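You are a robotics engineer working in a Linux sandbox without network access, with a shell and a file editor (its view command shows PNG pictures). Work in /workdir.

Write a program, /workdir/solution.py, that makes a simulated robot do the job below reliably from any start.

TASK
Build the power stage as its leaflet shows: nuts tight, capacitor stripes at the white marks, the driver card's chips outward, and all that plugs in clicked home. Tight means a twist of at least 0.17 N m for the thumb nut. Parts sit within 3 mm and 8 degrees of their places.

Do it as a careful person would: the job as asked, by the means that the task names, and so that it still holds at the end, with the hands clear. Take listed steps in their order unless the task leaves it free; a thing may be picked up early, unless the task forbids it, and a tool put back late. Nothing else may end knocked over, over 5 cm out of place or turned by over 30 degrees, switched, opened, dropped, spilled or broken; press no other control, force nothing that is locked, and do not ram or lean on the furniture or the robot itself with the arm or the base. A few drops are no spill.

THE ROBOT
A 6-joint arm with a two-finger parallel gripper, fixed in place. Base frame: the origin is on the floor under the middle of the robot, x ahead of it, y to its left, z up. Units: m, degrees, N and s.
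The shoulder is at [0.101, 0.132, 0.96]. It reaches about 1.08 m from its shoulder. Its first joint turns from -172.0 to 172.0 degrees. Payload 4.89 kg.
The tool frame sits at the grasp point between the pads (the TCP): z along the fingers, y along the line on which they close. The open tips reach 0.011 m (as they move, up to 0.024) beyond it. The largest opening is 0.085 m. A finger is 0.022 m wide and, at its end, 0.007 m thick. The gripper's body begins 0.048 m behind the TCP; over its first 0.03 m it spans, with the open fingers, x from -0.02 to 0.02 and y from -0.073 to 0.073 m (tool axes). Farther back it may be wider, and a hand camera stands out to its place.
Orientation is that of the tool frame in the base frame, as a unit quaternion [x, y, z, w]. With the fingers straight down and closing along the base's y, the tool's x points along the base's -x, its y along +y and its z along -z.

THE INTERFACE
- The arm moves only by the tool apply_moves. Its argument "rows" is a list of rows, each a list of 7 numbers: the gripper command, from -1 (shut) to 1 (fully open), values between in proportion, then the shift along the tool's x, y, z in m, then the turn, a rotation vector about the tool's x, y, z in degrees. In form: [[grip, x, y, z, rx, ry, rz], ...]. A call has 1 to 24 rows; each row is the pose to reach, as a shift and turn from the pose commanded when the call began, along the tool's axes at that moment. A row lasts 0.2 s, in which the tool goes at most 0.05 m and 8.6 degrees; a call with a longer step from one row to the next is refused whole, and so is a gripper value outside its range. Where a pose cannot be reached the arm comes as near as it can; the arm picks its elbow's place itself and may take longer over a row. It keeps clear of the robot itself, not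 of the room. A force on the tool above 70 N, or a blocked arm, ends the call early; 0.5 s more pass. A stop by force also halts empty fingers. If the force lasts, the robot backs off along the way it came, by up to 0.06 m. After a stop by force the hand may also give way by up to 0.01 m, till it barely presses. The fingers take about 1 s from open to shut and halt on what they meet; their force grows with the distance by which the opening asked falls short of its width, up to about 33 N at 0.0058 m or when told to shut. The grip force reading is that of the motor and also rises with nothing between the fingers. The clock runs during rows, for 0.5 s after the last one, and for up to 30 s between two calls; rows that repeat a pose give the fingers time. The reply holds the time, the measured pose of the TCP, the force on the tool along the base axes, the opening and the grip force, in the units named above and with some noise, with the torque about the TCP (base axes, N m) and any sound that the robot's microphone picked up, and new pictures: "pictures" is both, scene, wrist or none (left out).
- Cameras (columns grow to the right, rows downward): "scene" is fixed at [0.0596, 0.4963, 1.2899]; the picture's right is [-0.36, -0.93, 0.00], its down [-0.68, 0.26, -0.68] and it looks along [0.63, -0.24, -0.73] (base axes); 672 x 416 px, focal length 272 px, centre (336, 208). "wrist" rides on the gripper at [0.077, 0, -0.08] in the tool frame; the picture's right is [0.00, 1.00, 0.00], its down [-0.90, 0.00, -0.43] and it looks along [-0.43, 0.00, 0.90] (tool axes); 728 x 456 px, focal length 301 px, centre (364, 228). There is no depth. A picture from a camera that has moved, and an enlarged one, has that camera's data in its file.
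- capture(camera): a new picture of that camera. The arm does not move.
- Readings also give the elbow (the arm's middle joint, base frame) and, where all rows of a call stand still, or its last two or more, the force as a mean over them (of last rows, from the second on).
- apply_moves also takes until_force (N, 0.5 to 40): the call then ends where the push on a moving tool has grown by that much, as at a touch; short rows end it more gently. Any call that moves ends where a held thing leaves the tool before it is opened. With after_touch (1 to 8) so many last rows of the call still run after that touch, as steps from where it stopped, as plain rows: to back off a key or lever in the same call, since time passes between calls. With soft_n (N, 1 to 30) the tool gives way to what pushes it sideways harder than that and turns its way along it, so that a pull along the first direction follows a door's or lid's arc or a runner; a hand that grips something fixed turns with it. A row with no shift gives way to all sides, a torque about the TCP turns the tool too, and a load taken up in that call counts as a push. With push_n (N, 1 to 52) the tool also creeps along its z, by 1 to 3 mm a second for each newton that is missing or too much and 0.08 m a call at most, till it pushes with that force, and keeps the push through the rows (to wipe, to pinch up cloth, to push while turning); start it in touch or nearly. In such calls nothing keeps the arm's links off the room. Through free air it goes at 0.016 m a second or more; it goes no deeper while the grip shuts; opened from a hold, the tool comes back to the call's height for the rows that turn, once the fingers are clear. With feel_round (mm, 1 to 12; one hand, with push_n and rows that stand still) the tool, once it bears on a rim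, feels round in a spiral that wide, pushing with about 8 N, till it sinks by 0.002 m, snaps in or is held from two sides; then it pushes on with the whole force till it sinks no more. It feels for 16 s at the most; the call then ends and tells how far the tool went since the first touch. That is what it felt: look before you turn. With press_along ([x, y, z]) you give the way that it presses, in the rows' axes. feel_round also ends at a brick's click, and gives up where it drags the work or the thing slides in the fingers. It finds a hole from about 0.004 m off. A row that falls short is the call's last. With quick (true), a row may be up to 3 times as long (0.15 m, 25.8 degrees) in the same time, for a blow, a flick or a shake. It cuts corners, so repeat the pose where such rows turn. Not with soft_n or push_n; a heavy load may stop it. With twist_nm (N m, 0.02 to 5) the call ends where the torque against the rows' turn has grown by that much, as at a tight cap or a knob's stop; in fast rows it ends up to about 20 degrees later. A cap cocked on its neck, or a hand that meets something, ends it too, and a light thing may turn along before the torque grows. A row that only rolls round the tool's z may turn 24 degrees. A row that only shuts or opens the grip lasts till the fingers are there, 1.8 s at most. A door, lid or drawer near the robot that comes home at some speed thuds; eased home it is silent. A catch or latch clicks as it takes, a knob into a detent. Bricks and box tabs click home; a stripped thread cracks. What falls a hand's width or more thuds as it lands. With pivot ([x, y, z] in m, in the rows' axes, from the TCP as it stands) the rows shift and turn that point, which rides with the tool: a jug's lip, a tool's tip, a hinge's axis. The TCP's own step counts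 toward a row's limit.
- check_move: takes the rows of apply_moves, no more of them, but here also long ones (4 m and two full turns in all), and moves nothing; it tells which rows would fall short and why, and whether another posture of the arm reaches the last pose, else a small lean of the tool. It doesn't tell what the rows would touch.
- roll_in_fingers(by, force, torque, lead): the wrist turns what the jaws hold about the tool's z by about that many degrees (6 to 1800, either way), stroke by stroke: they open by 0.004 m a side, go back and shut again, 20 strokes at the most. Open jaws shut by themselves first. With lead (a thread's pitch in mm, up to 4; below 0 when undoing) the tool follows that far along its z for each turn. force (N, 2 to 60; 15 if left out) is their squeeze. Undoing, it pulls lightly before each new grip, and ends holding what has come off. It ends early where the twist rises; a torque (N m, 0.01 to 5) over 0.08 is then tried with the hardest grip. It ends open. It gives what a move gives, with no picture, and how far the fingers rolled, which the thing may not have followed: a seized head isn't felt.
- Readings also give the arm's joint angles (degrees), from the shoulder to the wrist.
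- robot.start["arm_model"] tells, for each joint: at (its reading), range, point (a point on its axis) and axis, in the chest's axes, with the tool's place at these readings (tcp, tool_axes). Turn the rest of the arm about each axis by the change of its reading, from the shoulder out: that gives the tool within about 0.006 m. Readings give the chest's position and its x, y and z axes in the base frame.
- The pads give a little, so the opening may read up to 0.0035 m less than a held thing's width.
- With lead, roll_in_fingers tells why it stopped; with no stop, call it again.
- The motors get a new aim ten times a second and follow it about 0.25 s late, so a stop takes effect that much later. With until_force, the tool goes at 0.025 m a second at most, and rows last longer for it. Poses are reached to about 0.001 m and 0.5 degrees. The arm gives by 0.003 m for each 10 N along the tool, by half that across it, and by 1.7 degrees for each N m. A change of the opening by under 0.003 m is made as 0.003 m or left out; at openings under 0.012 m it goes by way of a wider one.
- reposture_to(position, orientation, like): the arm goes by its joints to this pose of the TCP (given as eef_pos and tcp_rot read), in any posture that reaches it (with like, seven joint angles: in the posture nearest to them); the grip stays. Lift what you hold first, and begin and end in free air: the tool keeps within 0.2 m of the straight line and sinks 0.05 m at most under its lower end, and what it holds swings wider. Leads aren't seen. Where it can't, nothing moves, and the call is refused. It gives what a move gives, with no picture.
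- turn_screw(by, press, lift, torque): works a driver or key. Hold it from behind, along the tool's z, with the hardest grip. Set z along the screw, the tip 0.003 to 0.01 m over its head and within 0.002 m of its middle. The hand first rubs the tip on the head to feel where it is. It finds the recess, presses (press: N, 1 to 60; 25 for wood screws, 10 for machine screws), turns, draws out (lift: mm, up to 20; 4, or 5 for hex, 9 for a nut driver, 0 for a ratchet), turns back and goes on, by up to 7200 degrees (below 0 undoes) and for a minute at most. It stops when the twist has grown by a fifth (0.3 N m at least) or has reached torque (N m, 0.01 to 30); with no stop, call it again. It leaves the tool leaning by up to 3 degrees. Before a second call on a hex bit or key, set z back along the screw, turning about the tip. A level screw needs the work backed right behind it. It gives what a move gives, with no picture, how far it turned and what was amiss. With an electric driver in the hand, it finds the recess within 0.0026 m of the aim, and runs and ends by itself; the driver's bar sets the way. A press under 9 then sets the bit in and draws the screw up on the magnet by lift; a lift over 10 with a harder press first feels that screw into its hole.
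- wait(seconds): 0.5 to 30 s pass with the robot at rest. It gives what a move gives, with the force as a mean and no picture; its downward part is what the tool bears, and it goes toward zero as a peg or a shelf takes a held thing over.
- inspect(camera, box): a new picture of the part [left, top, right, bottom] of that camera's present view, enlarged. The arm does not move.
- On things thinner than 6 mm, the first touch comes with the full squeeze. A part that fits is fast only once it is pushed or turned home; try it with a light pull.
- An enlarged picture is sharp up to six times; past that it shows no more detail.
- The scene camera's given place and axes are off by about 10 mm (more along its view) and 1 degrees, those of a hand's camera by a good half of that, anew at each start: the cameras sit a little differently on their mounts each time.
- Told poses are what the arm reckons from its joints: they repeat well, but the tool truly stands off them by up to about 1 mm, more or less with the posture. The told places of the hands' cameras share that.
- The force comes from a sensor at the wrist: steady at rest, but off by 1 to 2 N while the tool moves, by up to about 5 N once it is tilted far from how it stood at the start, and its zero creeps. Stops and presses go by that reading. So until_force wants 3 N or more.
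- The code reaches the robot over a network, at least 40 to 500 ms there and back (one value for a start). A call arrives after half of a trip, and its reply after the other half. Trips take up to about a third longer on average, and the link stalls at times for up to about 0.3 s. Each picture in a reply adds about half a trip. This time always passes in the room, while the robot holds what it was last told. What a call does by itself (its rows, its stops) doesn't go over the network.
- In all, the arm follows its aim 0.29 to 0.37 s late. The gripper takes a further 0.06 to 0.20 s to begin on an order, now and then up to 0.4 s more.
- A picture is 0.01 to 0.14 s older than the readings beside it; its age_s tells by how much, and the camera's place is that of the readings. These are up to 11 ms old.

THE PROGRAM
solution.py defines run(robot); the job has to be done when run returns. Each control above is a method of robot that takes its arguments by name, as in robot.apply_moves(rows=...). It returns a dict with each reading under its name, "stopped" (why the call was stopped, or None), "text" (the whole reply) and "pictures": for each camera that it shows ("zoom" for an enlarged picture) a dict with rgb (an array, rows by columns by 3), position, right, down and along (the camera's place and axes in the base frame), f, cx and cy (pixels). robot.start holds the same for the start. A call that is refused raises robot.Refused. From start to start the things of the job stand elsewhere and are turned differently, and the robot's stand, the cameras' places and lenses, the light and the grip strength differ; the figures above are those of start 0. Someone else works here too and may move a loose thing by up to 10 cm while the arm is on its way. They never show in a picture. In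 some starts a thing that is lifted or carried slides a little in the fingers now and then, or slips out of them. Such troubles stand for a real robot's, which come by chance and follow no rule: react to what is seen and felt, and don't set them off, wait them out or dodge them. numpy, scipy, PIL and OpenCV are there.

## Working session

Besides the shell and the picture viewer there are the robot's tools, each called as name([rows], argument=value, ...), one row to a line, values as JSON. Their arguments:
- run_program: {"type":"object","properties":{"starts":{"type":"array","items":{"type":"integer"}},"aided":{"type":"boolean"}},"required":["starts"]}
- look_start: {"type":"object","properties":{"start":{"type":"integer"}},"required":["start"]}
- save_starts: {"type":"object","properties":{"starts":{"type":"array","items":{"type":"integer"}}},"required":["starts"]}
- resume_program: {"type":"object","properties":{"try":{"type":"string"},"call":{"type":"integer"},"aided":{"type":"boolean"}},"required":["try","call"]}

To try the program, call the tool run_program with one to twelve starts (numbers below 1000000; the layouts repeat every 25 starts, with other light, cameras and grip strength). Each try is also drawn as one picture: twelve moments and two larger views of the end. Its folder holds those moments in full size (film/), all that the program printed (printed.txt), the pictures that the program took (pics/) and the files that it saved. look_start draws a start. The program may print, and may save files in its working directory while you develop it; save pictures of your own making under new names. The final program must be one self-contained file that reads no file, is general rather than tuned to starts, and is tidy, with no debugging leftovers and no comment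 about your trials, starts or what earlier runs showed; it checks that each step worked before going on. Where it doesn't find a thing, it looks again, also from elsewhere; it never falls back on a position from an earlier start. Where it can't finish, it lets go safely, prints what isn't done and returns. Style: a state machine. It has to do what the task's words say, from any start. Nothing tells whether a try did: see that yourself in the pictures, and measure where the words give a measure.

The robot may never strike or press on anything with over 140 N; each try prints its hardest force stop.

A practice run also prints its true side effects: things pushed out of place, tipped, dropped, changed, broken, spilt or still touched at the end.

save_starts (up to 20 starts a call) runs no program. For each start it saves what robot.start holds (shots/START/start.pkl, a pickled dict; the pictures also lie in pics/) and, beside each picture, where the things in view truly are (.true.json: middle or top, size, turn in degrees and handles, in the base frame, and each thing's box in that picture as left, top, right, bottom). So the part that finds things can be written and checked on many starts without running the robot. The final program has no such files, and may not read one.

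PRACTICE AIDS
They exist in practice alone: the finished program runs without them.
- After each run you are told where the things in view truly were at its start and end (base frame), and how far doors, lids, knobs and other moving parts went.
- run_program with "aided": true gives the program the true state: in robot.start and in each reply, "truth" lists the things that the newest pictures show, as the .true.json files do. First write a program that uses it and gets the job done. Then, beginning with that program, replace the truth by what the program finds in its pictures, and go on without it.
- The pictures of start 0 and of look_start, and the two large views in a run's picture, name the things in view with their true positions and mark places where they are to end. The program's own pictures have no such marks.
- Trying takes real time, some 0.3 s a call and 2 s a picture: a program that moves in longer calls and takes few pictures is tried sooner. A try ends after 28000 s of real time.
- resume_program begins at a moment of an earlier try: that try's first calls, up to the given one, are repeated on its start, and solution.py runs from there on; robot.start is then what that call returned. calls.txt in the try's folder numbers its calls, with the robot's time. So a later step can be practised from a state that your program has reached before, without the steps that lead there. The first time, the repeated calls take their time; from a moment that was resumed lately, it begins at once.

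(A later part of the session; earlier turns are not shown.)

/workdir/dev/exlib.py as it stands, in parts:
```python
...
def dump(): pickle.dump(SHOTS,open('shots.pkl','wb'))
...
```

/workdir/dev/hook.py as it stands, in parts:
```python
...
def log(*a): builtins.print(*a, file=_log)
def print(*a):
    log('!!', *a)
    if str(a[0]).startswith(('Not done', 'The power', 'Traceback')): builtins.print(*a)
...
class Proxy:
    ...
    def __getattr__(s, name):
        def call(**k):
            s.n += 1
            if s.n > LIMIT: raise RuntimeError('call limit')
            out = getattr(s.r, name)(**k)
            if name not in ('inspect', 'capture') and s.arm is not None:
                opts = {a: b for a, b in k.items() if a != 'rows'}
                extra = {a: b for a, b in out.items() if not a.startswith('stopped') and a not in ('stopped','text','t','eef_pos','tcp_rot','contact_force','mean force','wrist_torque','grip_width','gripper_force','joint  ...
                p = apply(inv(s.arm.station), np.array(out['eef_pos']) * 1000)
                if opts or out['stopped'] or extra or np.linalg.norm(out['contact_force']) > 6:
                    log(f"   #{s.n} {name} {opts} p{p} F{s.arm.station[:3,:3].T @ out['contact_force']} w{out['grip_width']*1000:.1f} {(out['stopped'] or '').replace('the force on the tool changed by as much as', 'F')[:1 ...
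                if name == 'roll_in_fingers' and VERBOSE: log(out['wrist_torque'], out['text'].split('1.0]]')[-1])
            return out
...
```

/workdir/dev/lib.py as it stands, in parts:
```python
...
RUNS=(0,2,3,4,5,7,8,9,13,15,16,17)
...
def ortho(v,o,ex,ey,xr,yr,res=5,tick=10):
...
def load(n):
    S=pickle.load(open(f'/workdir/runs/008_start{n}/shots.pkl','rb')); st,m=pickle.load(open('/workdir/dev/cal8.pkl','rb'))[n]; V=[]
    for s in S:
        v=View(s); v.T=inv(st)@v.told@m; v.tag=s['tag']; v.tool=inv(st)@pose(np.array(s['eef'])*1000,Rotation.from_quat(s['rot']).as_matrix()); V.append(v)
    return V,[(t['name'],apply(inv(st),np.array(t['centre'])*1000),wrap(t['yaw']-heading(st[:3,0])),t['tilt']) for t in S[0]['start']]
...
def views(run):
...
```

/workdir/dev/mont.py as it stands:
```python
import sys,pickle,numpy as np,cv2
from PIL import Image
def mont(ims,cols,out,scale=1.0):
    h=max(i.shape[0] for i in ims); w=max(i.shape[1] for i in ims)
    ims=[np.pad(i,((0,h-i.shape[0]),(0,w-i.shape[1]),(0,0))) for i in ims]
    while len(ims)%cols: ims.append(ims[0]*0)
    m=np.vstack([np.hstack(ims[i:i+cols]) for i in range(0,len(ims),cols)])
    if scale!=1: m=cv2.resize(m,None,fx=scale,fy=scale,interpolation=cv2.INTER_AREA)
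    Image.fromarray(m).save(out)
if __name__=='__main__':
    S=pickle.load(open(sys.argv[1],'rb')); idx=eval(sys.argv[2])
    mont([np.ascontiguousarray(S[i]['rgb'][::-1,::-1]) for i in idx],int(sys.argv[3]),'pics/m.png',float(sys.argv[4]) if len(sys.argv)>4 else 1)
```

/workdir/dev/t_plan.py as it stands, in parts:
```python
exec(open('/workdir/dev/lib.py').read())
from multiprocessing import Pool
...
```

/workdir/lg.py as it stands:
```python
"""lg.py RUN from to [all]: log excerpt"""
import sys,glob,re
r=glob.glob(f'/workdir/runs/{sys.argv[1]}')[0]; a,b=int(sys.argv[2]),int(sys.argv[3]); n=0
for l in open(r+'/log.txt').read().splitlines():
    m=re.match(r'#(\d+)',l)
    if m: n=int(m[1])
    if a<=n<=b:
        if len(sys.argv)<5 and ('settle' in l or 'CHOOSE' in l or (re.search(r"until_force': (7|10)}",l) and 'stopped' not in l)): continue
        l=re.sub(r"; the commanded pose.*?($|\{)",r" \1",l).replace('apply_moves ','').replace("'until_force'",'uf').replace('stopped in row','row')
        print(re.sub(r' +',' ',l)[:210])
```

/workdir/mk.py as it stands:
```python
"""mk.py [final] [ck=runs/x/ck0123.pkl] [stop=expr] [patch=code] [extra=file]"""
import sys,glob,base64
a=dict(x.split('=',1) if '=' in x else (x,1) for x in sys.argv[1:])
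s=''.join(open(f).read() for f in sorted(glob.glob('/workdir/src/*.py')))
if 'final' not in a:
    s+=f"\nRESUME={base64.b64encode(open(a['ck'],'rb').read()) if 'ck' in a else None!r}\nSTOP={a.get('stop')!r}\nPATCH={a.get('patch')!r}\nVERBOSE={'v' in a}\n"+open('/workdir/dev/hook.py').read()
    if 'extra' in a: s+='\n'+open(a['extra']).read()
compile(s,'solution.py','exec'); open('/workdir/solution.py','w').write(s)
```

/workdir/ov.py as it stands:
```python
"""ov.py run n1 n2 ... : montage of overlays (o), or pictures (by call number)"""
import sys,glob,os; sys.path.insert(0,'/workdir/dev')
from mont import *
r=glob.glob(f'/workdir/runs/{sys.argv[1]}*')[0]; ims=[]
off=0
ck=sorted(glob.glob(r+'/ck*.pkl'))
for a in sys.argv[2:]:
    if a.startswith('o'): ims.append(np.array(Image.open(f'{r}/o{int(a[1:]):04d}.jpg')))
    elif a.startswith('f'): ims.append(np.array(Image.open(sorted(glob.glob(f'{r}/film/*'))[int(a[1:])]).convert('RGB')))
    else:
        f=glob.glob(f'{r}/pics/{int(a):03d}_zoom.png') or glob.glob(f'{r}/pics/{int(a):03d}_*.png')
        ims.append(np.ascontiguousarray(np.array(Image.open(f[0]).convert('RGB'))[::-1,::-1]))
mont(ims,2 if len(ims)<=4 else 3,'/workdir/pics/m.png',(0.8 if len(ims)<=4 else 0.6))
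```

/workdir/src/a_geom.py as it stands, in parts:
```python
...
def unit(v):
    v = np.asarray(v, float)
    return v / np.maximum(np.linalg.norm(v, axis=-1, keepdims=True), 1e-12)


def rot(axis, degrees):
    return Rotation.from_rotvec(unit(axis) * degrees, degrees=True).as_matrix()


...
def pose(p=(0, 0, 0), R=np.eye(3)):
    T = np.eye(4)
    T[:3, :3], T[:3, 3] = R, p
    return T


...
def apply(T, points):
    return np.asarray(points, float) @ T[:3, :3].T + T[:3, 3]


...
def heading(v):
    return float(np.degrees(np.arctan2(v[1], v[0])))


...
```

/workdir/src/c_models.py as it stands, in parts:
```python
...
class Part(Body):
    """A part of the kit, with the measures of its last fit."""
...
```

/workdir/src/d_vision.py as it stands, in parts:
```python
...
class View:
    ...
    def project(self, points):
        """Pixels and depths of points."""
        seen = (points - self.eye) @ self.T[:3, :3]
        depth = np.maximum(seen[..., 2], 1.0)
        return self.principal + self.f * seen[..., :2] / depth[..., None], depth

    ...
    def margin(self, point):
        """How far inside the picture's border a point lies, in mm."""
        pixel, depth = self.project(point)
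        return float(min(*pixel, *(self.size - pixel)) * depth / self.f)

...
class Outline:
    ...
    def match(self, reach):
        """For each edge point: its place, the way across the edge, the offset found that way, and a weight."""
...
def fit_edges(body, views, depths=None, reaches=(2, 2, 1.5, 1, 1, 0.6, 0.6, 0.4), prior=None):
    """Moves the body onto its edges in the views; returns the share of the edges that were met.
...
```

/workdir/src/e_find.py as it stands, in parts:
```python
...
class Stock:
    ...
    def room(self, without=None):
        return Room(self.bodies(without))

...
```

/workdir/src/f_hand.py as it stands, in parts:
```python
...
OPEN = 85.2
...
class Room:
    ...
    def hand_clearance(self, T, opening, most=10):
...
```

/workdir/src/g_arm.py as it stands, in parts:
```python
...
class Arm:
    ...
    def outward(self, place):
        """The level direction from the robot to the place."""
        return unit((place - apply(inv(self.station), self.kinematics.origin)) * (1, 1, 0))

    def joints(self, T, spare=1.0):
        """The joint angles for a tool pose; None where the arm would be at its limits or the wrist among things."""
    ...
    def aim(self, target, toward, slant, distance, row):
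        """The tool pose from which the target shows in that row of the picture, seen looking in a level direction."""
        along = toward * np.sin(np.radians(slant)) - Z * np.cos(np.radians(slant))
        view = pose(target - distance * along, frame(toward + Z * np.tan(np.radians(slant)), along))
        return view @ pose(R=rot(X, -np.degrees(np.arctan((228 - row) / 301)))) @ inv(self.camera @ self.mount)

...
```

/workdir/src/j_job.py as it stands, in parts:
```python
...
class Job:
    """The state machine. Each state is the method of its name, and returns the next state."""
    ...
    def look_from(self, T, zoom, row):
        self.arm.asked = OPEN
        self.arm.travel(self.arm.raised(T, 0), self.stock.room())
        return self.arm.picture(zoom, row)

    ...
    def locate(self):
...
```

```bash
cd /workdir && sed -i "s/'press_along': \[[^]]*\]//" /dev/null; python3 - <<'E'
s=open('/workdir/dev/hook.py').read()
s=s.replace("if a != 'rows'}","if a not in ('rows', 'press_along')}").replace("[:110]","[:170]")
open('/workdir/dev/hook.py','w').write(s)
s=open('/workdir/lg.py').read()
s=s.replace("        print(re.sub","        l=re.sub(r\", 'press_along': \\[.*?\\]\",'',l)\n        print(re.sub").replace('[:210]','[:250]')
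open('/workdir/lg.py','w').write(s)
E
python3 lg.py 019_start1 440 470 all| grep -v "CHOOSE\|seen .* ok\|LOCATE\|GRASP"; python3 lg.py 019_start4 420 429 all | grep -v "CHOOSE\|seen .* ok\|LOCATE\|GRASP"; python3 lg.py 019_start6 564 573 all | grep -v "CHOOSE\|seen .* ok\|LOCATE\|GRASP";  python3 ov.py 019_start1 o445 o455
```

```text
#441 t1490 ALIGN relay
 sight #443 moved [ 1.23 0.28 -0.91] r[ 0.14 0.59 -0.07] e0.82
 offset [-0.26 -0.42 0.17]
 settle x1 err [ 0.51 -0.13 0.83] 0.40
 sight #445 moved [-0.17 0.53 -0.05] r[ 0.2 -0.12 -0.08] e0.86
 offset [-0.38 -0.31 0.18]
 settle x3 err [ 0.31 -0.25 -0.72] 0.48
#448 t1501 INSERT relay
 #449 {uf: 6} p[143.36 -10.82 61.97] F[-0.21 -0.07 0.7 ] w27.9 row 3: F was asked 
 #450 {'push_n': 14, 'feel_round': 3} p[143.29 -11.73 57.77] F[-0.14 0. 1.9 ] w27.9 row 2: it sank and bears again, or is held from two sides {'the tool went since the first touch': [-0.0011, -0.0008, -0.0037]}
!! INSERT: the relay does not go in
 height 4.6
#450 t1511 RECOVER relay
 #452 {uf: 25} p[143.29 -11.88 76.37] F[ 0.42 0.14 -0.1 ] w27.9 
#452 t1514 ALIGN relay
 sight #454 moved [ 0.31 -0.16 -0.01] r[ 0.08 0.04 -0.15] e0.86
 offset [-0.2 -0.41 0.14]
 settle x1 err [0.55 0.26 0.12] 0.26
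 sight #456 moved [-0.28 -0.11 -0.08] r[ 0.05 -0.02 -0.13] e0.85
 offset [-0.21 -0.27 0.18]
 settle x2 err [ 0.09 0.11 -0.13] 0.25
#458 t1521 INSERT relay
 #459 {uf: 6} p[143.72 -10.18 62.37] F[0.92 0.49 0. ] w27.9 row 3: F was asked 
 #460 {'push_n': 14, 'feel_round': 3} p[143.57 -12.02 57.47] F[ 0.71 -0.28 1.3 ] w27.9 row 2: it sank and bears again, or is held from two sides {'the tool went since the first touch': [-0.0011, -0.0012, -0.0029]}
!! INSERT: the relay does not go in
 height 4.4
#460 t1531 RECOVER relay
 #462 {uf: 25} p[143.57 -12.16 76.17] F[ 0.5 0.49 -0.1 ] w27.9 
#462 t1534 ALIGN relay
 #463 {} p[143.58 -9.33 100.97] F[0.92 0.35 0.3 ] w0.0 row 4: the held thing left the tool 
!! ALIGN: the part slipped in the fingers
#463 t1535 RECOVER relay
 #465 {uf: 15} p[143.93 -9.54 146.47] F[ 0.78 0.49 -0.1 ] w0.0 
#465 t1538 SEARCH relay
 transformer [265. -45. 29.] 1; card [310. 59. 27.] 5; fan [-429. 63. 31.] 2; relay [144. -11. 41.] 2 []
 relay [142.91 -10.27 40.95] tilt 0.6 e0.94 c2.54 -> w28 o42 1>0 cost 1 goal [143. -10. 18.]
#421 t1489 ALIGN relay
 sight #423 moved [ 0.1 0.44 -0.68] r[-0.03 0.47 0.06] e0.91
 offset [-0.52 -0.28 0.1 ]
 settle x1 err [0.65 0. 0.23] 0.42
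 sight #425 moved [0.2 0.51 0.11] r[0.1 0.31 0.01] e0.87
 offset [-0.4 -0.43 0.15]
 settle x3 err [ 0.06 -0.14 0.46] 0.46
#428 t1500 INSERT relay
 #429 {uf: 6} p[143.55 -10.77 61.57] F[-0.35 -0.92 0.9 ] w28.0 row 5: F was asked 
 #430 {'push_n': 14, 'feel_round': 3} p[143.77 -12.53 57.77] F[ 0.29 -0.99 1.2 ] w28.0 row 2: it sank and bears again, or is held from two sides {'the tool went since the first touch': [-0.0011, -0.0015, -0.0024]}
 height 3.7
#565 t1704 ALIGN relay
 sight #567 moved [ 1.19 0.7 -0.24] r[0.09 0.48 0.06] e0.90
 offset [-0.63 0.77 0.14]
 settle x1 err [ 0.32 -0.96 -0.65] 0.10
 sight #569 moved [-0.14 -0.11 -0.12] r[ 0.12 0.04 -0.07] e0.89
 offset [-0.23 0.71 0.15]
 settle x3 err [ 0.55 -0.18 -0.13] 0.13
#572 t1715 INSERT relay
 #573 {uf: 6} p[143.42 -8.9 61.05] F[-1.34 -0.93 0.1 ] w28.1 row 6: F was asked 
 #574 {'push_n': 14, 'feel_round': 3} p[142.36 -9.26 55.25] F[-0.56 -0.15 0.3 ] w28.1 row 2: it sank and bears again, or is held from two sides {'the tool went since the first touch': [-0.0013, 0.0003, -0.0055], 'heard': 'snap'}
 height 1.2sed: couldn't edit /dev/null: not a regular file
Traceback (most recent call last):
  File "/workdir/ov.py", line 8, in <module>
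    if a.startswith('o'): ims.append(np.array(Image.open(f'{r}/o{int(a[1:]):04d}.jpg')))
                                              ~~~~~~~~~~^^^^^^^^^^^^^^^^^^^^^^^^^^^^^^
FileNotFoundError: [Errno 2] No such file or directory: '/workdir/runs/019_start1/o0455.jpg'
```

View /workdir/pics/m.png

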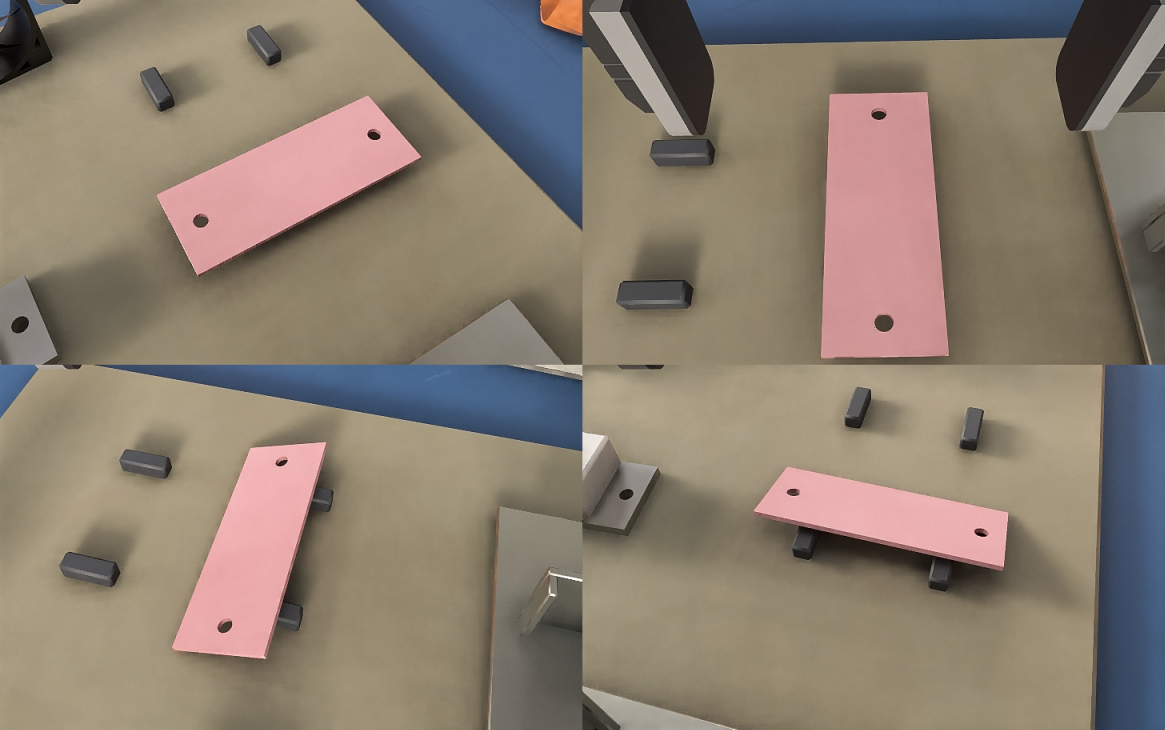

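```bash
cd /workdir && cat > /tmp/a.py <<'E'
import re,glob,sys,numpy as np,collections
np.set_printoptions(suppress=True,precision=2,linewidth=200)
D=collections.defaultdict(list)
for r in glob.glob(f'/workdir/runs/{sys.argv[1]}*'):
    L=open(r+'/log.txt').read().splitlines(); key=None
    for l in L:
        m=re.match(r'   ([a-z ]+) \[(.*?)\] tilt (\S+) .* w(\S+) o\S+ (\d+)>(\d+)',l)
        if m: key=(m[1],m[4],'up' if int(m[6])<15 else 'tilt'); z=float(m[2].split()[2]); first=True
        m=re.match(r'   sight #\d+ moved \[(.*?)\] r\[(.*?)\] e(\S+)',l)
        if m and key and first: D[key].append([*map(float,m[1].split()),*map(float,m[2].split()),float(m[3]),z]); first=False
for k,v in sorted(D.items()): v=np.array(v); print(k,len(v),np.median(v,0),v.std(0)[:6])
E
python3 /tmp/a.py 019; python3 lg.py 019_start6 160 200 | grep -v "offset\|seen .* ok"; python3 ov.py 019_start6 o171 o179 o181 183
```

```text
('blue bar', '24', 'up') 4 [ 0.03  0.39  0.57  0.08 -1.98  0.07  0.82 15.56] [0.27 0.48 0.88 0.13 1.27 0.2 ]
('capacitor', '35', 'tilt') 11 [-0.06  0.56  0.03 -0.05 -0.1   0.19  0.89 17.51] [0.45 0.6  1.71 0.26 2.09 0.19]
('capacitor', '35', 'up') 12 [ 0.58  0.56 -0.39  0.06 -0.11  0.01  0.88 25.51] [0.65 0.59 0.36 0.1  0.29 0.03]
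('card', '5', 'up') 4 [ 0.22  0.64 -0.76 -0.15  0.51  0.14  0.81 25.44] [ 4.04  0.38  1.26  0.17 10.9   0.11]
('fan', '25', 'up') 1 [ 1.09  0.87 -0.06  0.2   0.43  0.43  0.86 27.28] [0. 0. 0. 0. 0. 0.]
('fan', '60', 'tilt') 1 [ 0.09  0.67 -0.45 -0.64  0.51  0.34  0.87  1.85] [0. 0. 0. 0. 0. 0.]
('fan', '60', 'up') 16 [-0.03  0.6  -0.21 -0.01 -0.06 -0.01  0.74 30.  ] [0.53 0.7  0.4  0.18 1.1  0.09]
('module', '33', 'up') 8 [ 0.32  0.78  0.    0.09  0.04  0.04  0.79 19.25] [0.6  0.66 0.48 0.11 0.18 0.13]
('nut', '24.3', 'tilt') 12 [-0.15  0.6   0.12  0.01  0.26 -0.02  0.95  9.6 ] [0.27 0.48 0.46 0.08 0.64 0.1 ]
('nut', '24.3', 'up') 4 [-0.65 -0.13  0.87  0.    0.47  0.    0.85 20.62] [0.32 0.6  0.24 0.23 0.16 0.  ]
('plate', '38', 'up') 8 [-0.12  0.75 -0.28 -0.11  0.18  0.17  0.81  9.46] [0.21 0.55 0.36 0.08 0.26 0.26]
('red bar', '24', 'up') 4 [ 0.07  0.29 -0.18  0.07 -2.41  0.11  0.92 16.05] [0.83 0.37 0.16 0.17 0.98 0.22]
('relay', '28', 'tilt') 5 [-0.78  0.24  0.48  0.04 -0.73  0.03  0.95 11.46] [0.44 0.14 0.48 0.07 0.25 0.04]
('relay', '28', 'up') 6 [ 0.01  0.55 -0.8   0.12  0.49 -0.01  0.84 15.32] [0.69 0.31 0.25 0.1  0.06 0.05]
('transformer', '42', 'tilt') 1 [ 0.34  1.6   0.29  0.51 -0.14  0.44  0.81 30.09] [0. 0. 0. 0. 0. 0.]
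('transformer', '55.4', 'tilt') 2 [-0.13  0.23 -0.21 -0.1  -0.33 -0.02  0.79 17.  ] [0.   0.08 0.21 0.03 0.08 0.02]
('transformer', '55.4', 'up') 5 [-0.2   0.36 -0.39  0.09  0.5  -0.03  0.91 28.39] [0.66 0.46 0.91 0.11 0.42 0.09]
#162 t461 GRASP nut
 w25.0 held [-0.07 -0.02 -0.32] r[-0.01 0.03 0.02] at [-126.53 -120.12 10.24]
#169 t473 ALIGN nut
 sight #171 moved [-0.47 0.64 0.34] r[ 0.02 1.06 -0.05] e0.94
 sight #173 moved [0. 0. 0.] r[0. 0. 0.] e0.94
!! ALIGN: the nut does not show in the fingers as it should
#173 t479 RECOVER nut
 #175 {uf: 25} p[-104.71 22.41 132.85] F[-1.84 0.41 -1.4 ] w24.8 
#175 t482 ALIGN nut
 sight #177 moved [-0.1 -0.03 -0.35] r[ 0.01 0.01 -0.03] e0.97
 sight #179 moved [ 4.33 -0.65 -3.71] r[ 0.06 0.4 -0.09] e0.43
#182 t492 INSERT nut
 #183 {uf: 6} p[-105.74 28.2 97.35] F[-1.21 0.91 1.1 ] w24.8 
!! INSERT: the nut does not go in
 height -1.8
#183 t495 RECOVER nut
 #185 {uf: 25} p[-105.66 27.71 116.25] F[-2.33 0.2 -1.2 ] w24.8 
#185 t498 ALIGN nut
 sight #187 moved [-4.1 0.54 2.97] r[-0.06 -0.68 0.1 ] e0.95
 sight #189 moved [0.34 0.02 0.32] r[ 0.02 0.54 -0.03] e0.48
#192 t507 INSERT nut
 #193 {uf: 6} p[-104.91 21.35 102.25] F[-4.1 -0.59 0.3 ] w24.8 row 9: F was asked 
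 let go at [-105.64 38.59 57.79] r[ 0.35 -0.07 90.15]
#195 t513 TIGHTEN nut
 #199 roll_in_fingers {'by': 720, 'force': 25, 'torque': 0.24, 'lead': 0.7} p[-104.82 39.67 110.25] F[ 0.07 0.21 -0.7 ] w37.4 {'fingers rolled': 720.0, 'strokes': 6}
 #201 roll_in_fingers {'by': 720, 'force': 25, 'torque': 0.24, 'lead': 0.7} p[-104.82 39.1 110.55] F[-0.14 -0.71 -0.9 ] w37.4 {'fingers rolled': 720.0, 'strokes': 6}
 #203 roll_in_fingers {'by': 720, 'force': 25, 'torque': 0.24, 'lead': 0.7} p[-104.61 39.88 109.85] F[ 0.08 -0.78 -1. ] w37.4 {'fingers rolled': 720.0, 'strokes': 6}
 #205 roll_in_fingers {'by': 720, 'force': 25, 'torque': 0.24, 'lead': 0.7} p[-104.4 39.39 112.05] F[ 0. 0. -0.7] w37.1 the twist at the wrist rose to the torque asked for {'fingers rolled': 9.0, 'strokes': 2}Traceback (most recent call last):
  File "/workdir/ov.py", line 8, in <module>
    if a.startswith('o'): ims.append(np.array(Image.open(f'{r}/o{int(a[1:]):04d}.jpg')))
                                              ~~~~~~~~~~^^^^^^^^^^^^^^^^^^^^^^^^^^^^^^
    fp = builtins.open(filename, "rb")
FileNotFoundError: [Errno 2] No such file or directory: '/workdir/runs/019_start6/o0181.jpg'
```

```bash
cd /workdir && python3 ov.py 019_start6 o171 o173 o179 o189
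```

```text
(no output)
```

View /workdir/pics/m.png

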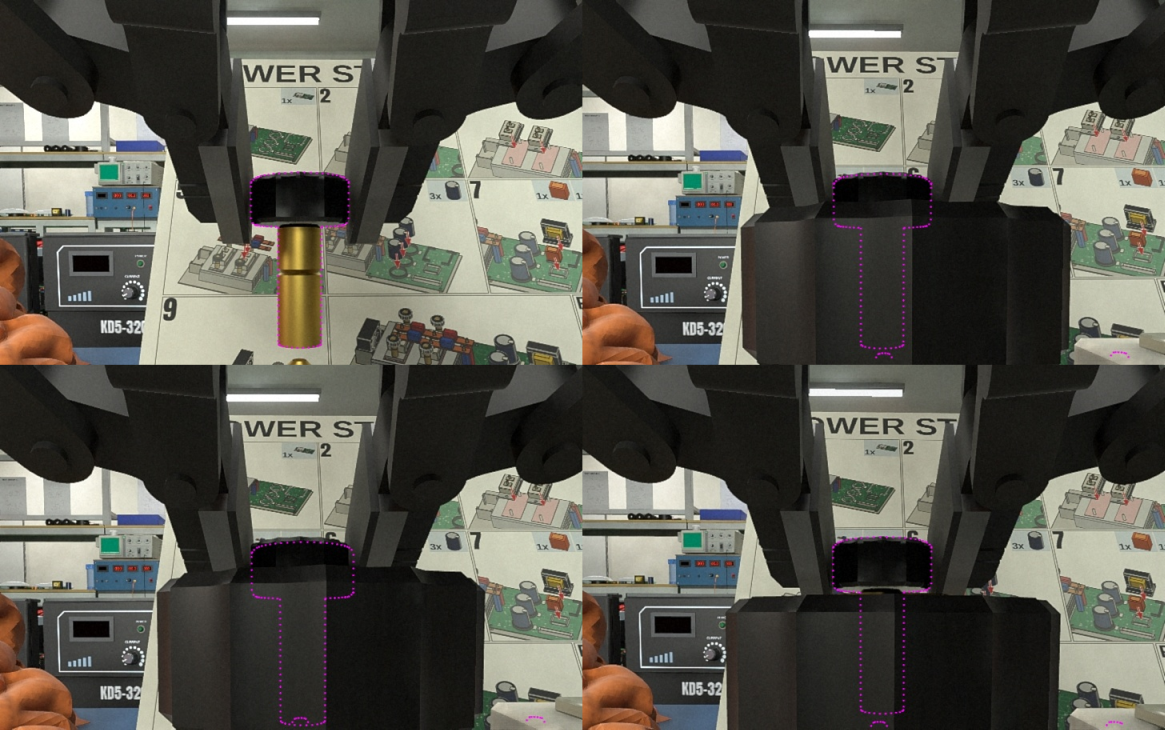

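```bash
cd /workdir && cat > /tmp/a.py <<'E'
exec(open('/workdir/dev/lib.py').read())
ims=[]
for n in RUNS:
    V,T=load(n); f=[t for t in T if 'fan' in t[0]]
    if not f or f[0][3]>5: continue
    f=f[0]; c=f[1]
    L=sorted([v for v in V if v.margin(c)>40],key=lambda v:v.project(c)[1]/v.f)[:3]
    p=Part('fan',pose(c-30*Z,rot(Z,f[2]))); e=fit_edges(p,L[:2])
    for side in (1,-1):
        nrm=side*p.T[:3,0]; v=max(L,key=lambda v:unit(v.eye-c)@nrm); k=unit(v.eye-c)@nrm
        if k<0.45: continue
        im=ortho(v,p.centre+12.5*nrm,side*p.T[:3,1],Z,(-34,34),(-34,34),5,1000)
        im=(255*(im/255.)**0.5).astype(np.uint8); cv2.putText(im,f'{n} side {side} {k:.2f}',(5,330),0,.6,(255,255,0),2); ims.append((side,-k,im))
ims=sorted(ims,key=lambda a:a[:2]); ims=[i[2] for i in ims if i[0]==1][:4]+[i[2] for i in ims if i[0]==-1][:4]
mont(ims,4,'/workdir/pics/m.png',1)
E
python3 /tmp/a.py
```

```text
(no output)
```

View /workdir/pics/m.png

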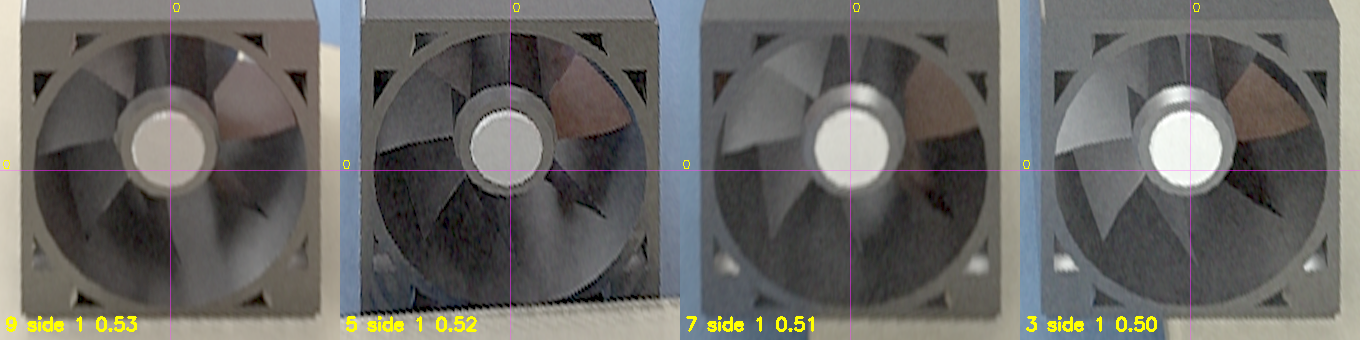

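```bash
cd /workdir && cat > dev/x_fan.py <<'E'
def choose(s):
    s.seat = s.seats[-1]
    fan = [p for p in s.stock.loose if p.kind == 'fan'][0]; s.part = fan; s.locate(); fan = s.part
    pickle.dump(fan.T, open('fan.pkl', 'wb')); arm, room = s.arm, s.stock.room()
    if abs(fan.T[2, 0]) > 0.8:
        for turn, lean, d in ((0, 0, 200), (90, 0, 200), (0, 0, 240)):
            T = arm.aim(fan.centre, rot(Z, turn) @ arm.outward(fan.centre), lean, d, 150)
            if arm.joints(T) is not None: s.look_from(T, 4, 150)
    else:
        for side in (1, -1):
            for lean in range(85, 40, -5):
                Ts = [arm.aim(fan.centre, -side * fan.T[:3, 0], lean, d, row) for d in (200, 250, 300) for row in (100, 150, 200, 250, 300)]
                Ts = [(T, row) for T, row in zip(Ts, (100, 150, 200, 250, 300) * 3) if arm.joints(T) is not None and room.hand_clearance(T, OPEN, 22) >= 22]
                if Ts: log(side, lean); s.look_from(Ts[0][0], 4, Ts[0][1]); break
    return None
Job.choose = choose
E
python3 mk.py extra=dev/x_fan.py
```

```text
(no output)
```

run_program(starts=[2,13])

```text
start 2: the program ran to its end; ended at 90 s after 29 calls; force stops 0; side effects: none; picture: runs/020_start2/film.png
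truly, at the start (base frame, m): pink insulator plate middle [0.436, 0.691, 0.759], turned -45.0 degrees; white switching module middle [0.344, 0.557, 0.769], turned -58.0 degrees; pink insulator plate middle [0.383, 0.744, 0.759], turned -45.0 degrees; white switching module middle [0.246, 0.626, 0.769], turned 27.0 degrees; small square fan middle [0.253, 0.724, 0.78], turned 180.0 degrees; thumb nut middle [0.343, 0.435, 0.755], turned -110.0 degrees; thumb nut middle [0.408, 0.45, 0.77], turned -45.0 degrees; thumb nut middle [0.443, 0.415, 0.77], turned -45.0 degrees; thumb nut middle [0.557, 0.343, 0.762], turned -80.0 degrees; red bus bar middle [0.634, 0.25, 0.762], turned -48.0 degrees; blue bus bar middle [0.56, 0.27, 0.766], turned -45.0 degrees; striped capacitor middle [0.631, 0.175, 0.768], turned -159.0 degrees; striped capacitor middle [0.773, 0.134, 0.768], turned 123.0 degrees; striped capacitor middle [0.877, 0.079, 0.758], turned -51.0 degrees; main transformer middle [0.727, 0.24, 0.772], turned -50.0 degrees; orange start relay middle [0.73, 0.095, 0.761], turned -132.0 degrees
truly, at the end (base frame, m): pink insulator plate middle [0.436, 0.691, 0.759], turned -45.0 degrees; white switching module middle [0.344, 0.557, 0.769], turned -58.0 degrees; pink insulator plate middle [0.383, 0.744, 0.759], turned -45.0 degrees; white switching module middle [0.246, 0.626, 0.769], turned 27.0 degrees; small square fan middle [0.253, 0.724, 0.78], turned 180.0 degrees; thumb nut middle [0.343, 0.435, 0.755], turned -110.0 degrees; thumb nut middle [0.408, 0.45, 0.77], turned -45.0 degrees; thumb nut middle [0.443, 0.415, 0.77], turned -45.0 degrees; thumb nut middle [0.557, 0.343, 0.762], turned -80.0 degrees; red bus bar middle [0.634, 0.25, 0.762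], turned -48.0 degrees; blue bus bar middle [0.56, 0.27, 0.766], turned -45.0 degrees; striped capacitor middle [0.631, 0.175, 0.768], turned -159.0 degrees; striped capacitor middle [0.773, 0.134, 0.768], turned 123.0 degrees; striped capacitor middle [0.877, 0.079, 0.758], turned -51.0 degrees; main transformer middle [0.727, 0.24, 0.772], turned -50.0 degrees; orange start relay middle [0.73, 0.095, 0.761], turned -132.0 degrees

start 13: the program ran to its end; ended at 112 s after 28 calls; force stops 0; side effects: none; picture: runs/020_start13/film.png
truly, at the start (base frame, m): pink insulator plate middle [0.436, 0.832, 0.759], turned -45.0 degrees; white switching module middle [0.332, 0.697, 0.769], turned -68.0 degrees; pink insulator plate middle [0.383, 0.885, 0.759], turned -45.0 degrees; white switching module middle [0.202, 0.807, 0.769], turned 162.0 degrees; small square fan middle [0.247, 0.925, 0.752], turned 173.0 degrees; thumb nut middle [0.329, 0.598, 0.756], turned -158.0 degrees; thumb nut middle [0.405, 0.64, 0.76], turned -118.0 degrees; thumb nut middle [0.443, 0.556, 0.77], turned -45.0 degrees; thumb nut middle [0.506, 0.543, 0.76], turned 129.0 degrees; red bus bar middle [0.592, 0.443, 0.766], turned -45.0 degrees; blue bus bar middle [0.56, 0.412, 0.766], turned -45.0 degrees; striped capacitor middle [0.684, 0.345, 0.768], turned 95.0 degrees; striped capacitor middle [0.769, 0.331, 0.768], turned -135.0 degrees; striped capacitor middle [0.864, 0.374, 0.768], turned 149.0 degrees; main transformer middle [0.783, 0.431, 0.772], turned -158.0 degrees; orange start relay middle [0.855, 0.233, 0.756], turned 176.0 degrees
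truly, at the end (base frame, m): pink insulator plate middle [0.436, 0.832, 0.759], turned -45.0 degrees; white switching module middle [0.332, 0.697, 0.769], turned -68.0 degrees; pink insulator plate middle [0.383, 0.885, 0.759], turned -45.0 degrees; white switching module middle [0.202, 0.807, 0.769], turned 162.0 degrees; small square fan middle [0.247, 0.925, 0.752], turned 173.0 degrees; thumb nut middle [0.329, 0.598, 0.756], turned -158.0 degrees; thumb nut middle [0.405, 0.64, 0.76], turned -118.0 degrees; thumb nut middle [0.443, 0.556, 0.77], turned -45.0 degrees; thumb nut middle [0.506, 0.543, 0.76], turned 129.0 degrees; red bus bar middle [0.592, 0.443, 0.766], turned -45.0 degrees; blue bus bar middle [0.56, 0.412, 0.766], turned -45.0 degrees; striped capacitor middle [0.684, 0.345, 0.768], turned 95.0 degrees; striped capacitor middle [0.769, 0.331, 0.768], turned -135.0 degrees; striped capacitor middle [0.864, 0.374, 0.768], turned 149.0 degrees; main transformer middle [0.783, 0.431, 0.772], turned -158.0 degrees; orange start relay middle [0.855, 0.233, 0.756], turned 176.0 degrees
```

```bash
cd /workdir && cat > /tmp/a.py <<'E'
exec(open('/workdir/dev/lib.py').read())
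ims=[]
for n,k in ((2,2),(13,3)):
    V=views(f'020_start{n}'); T=pickle.load(open(f'/workdir/runs/020_start{n}/fan.pkl','rb')); c=apply(T,30*Z); print(n,heading(T[:3,0]),T[:3,:3].round(2).tolist())
    for i in list(V)[-k:]:
        v=V[i]; side=np.sign((v.eye-c)@T[:3,0]); nrm=side*T[:3,0]
        im=ortho(v,c+12.5*nrm,side*T[:3,1],T[:3,2],(-34,34),(-34,34),6,1000)
        im=(255*(im/255.)**0.5).astype(np.uint8); cv2.putText(im,f'{n} #{i} side {side} {unit(v.eye-c)@nrm:.2f}',(5,400),0,.6,(255,255,0),2); ims.append(im)
mont(ims,3,'/workdir/pics/m.png',1)
E
python3 /tmp/a.py
```

```text
2 44.86661543168402 [[0.71, -0.71, -0.0], [0.71, 0.71, 0.0], [-0.0, -0.0, 1.0]]
13 -95.54260246094722 [[-0.0, 0.94, 0.35], [-0.01, -0.35, 0.94], [1.0, -0.0, 0.01]]
```

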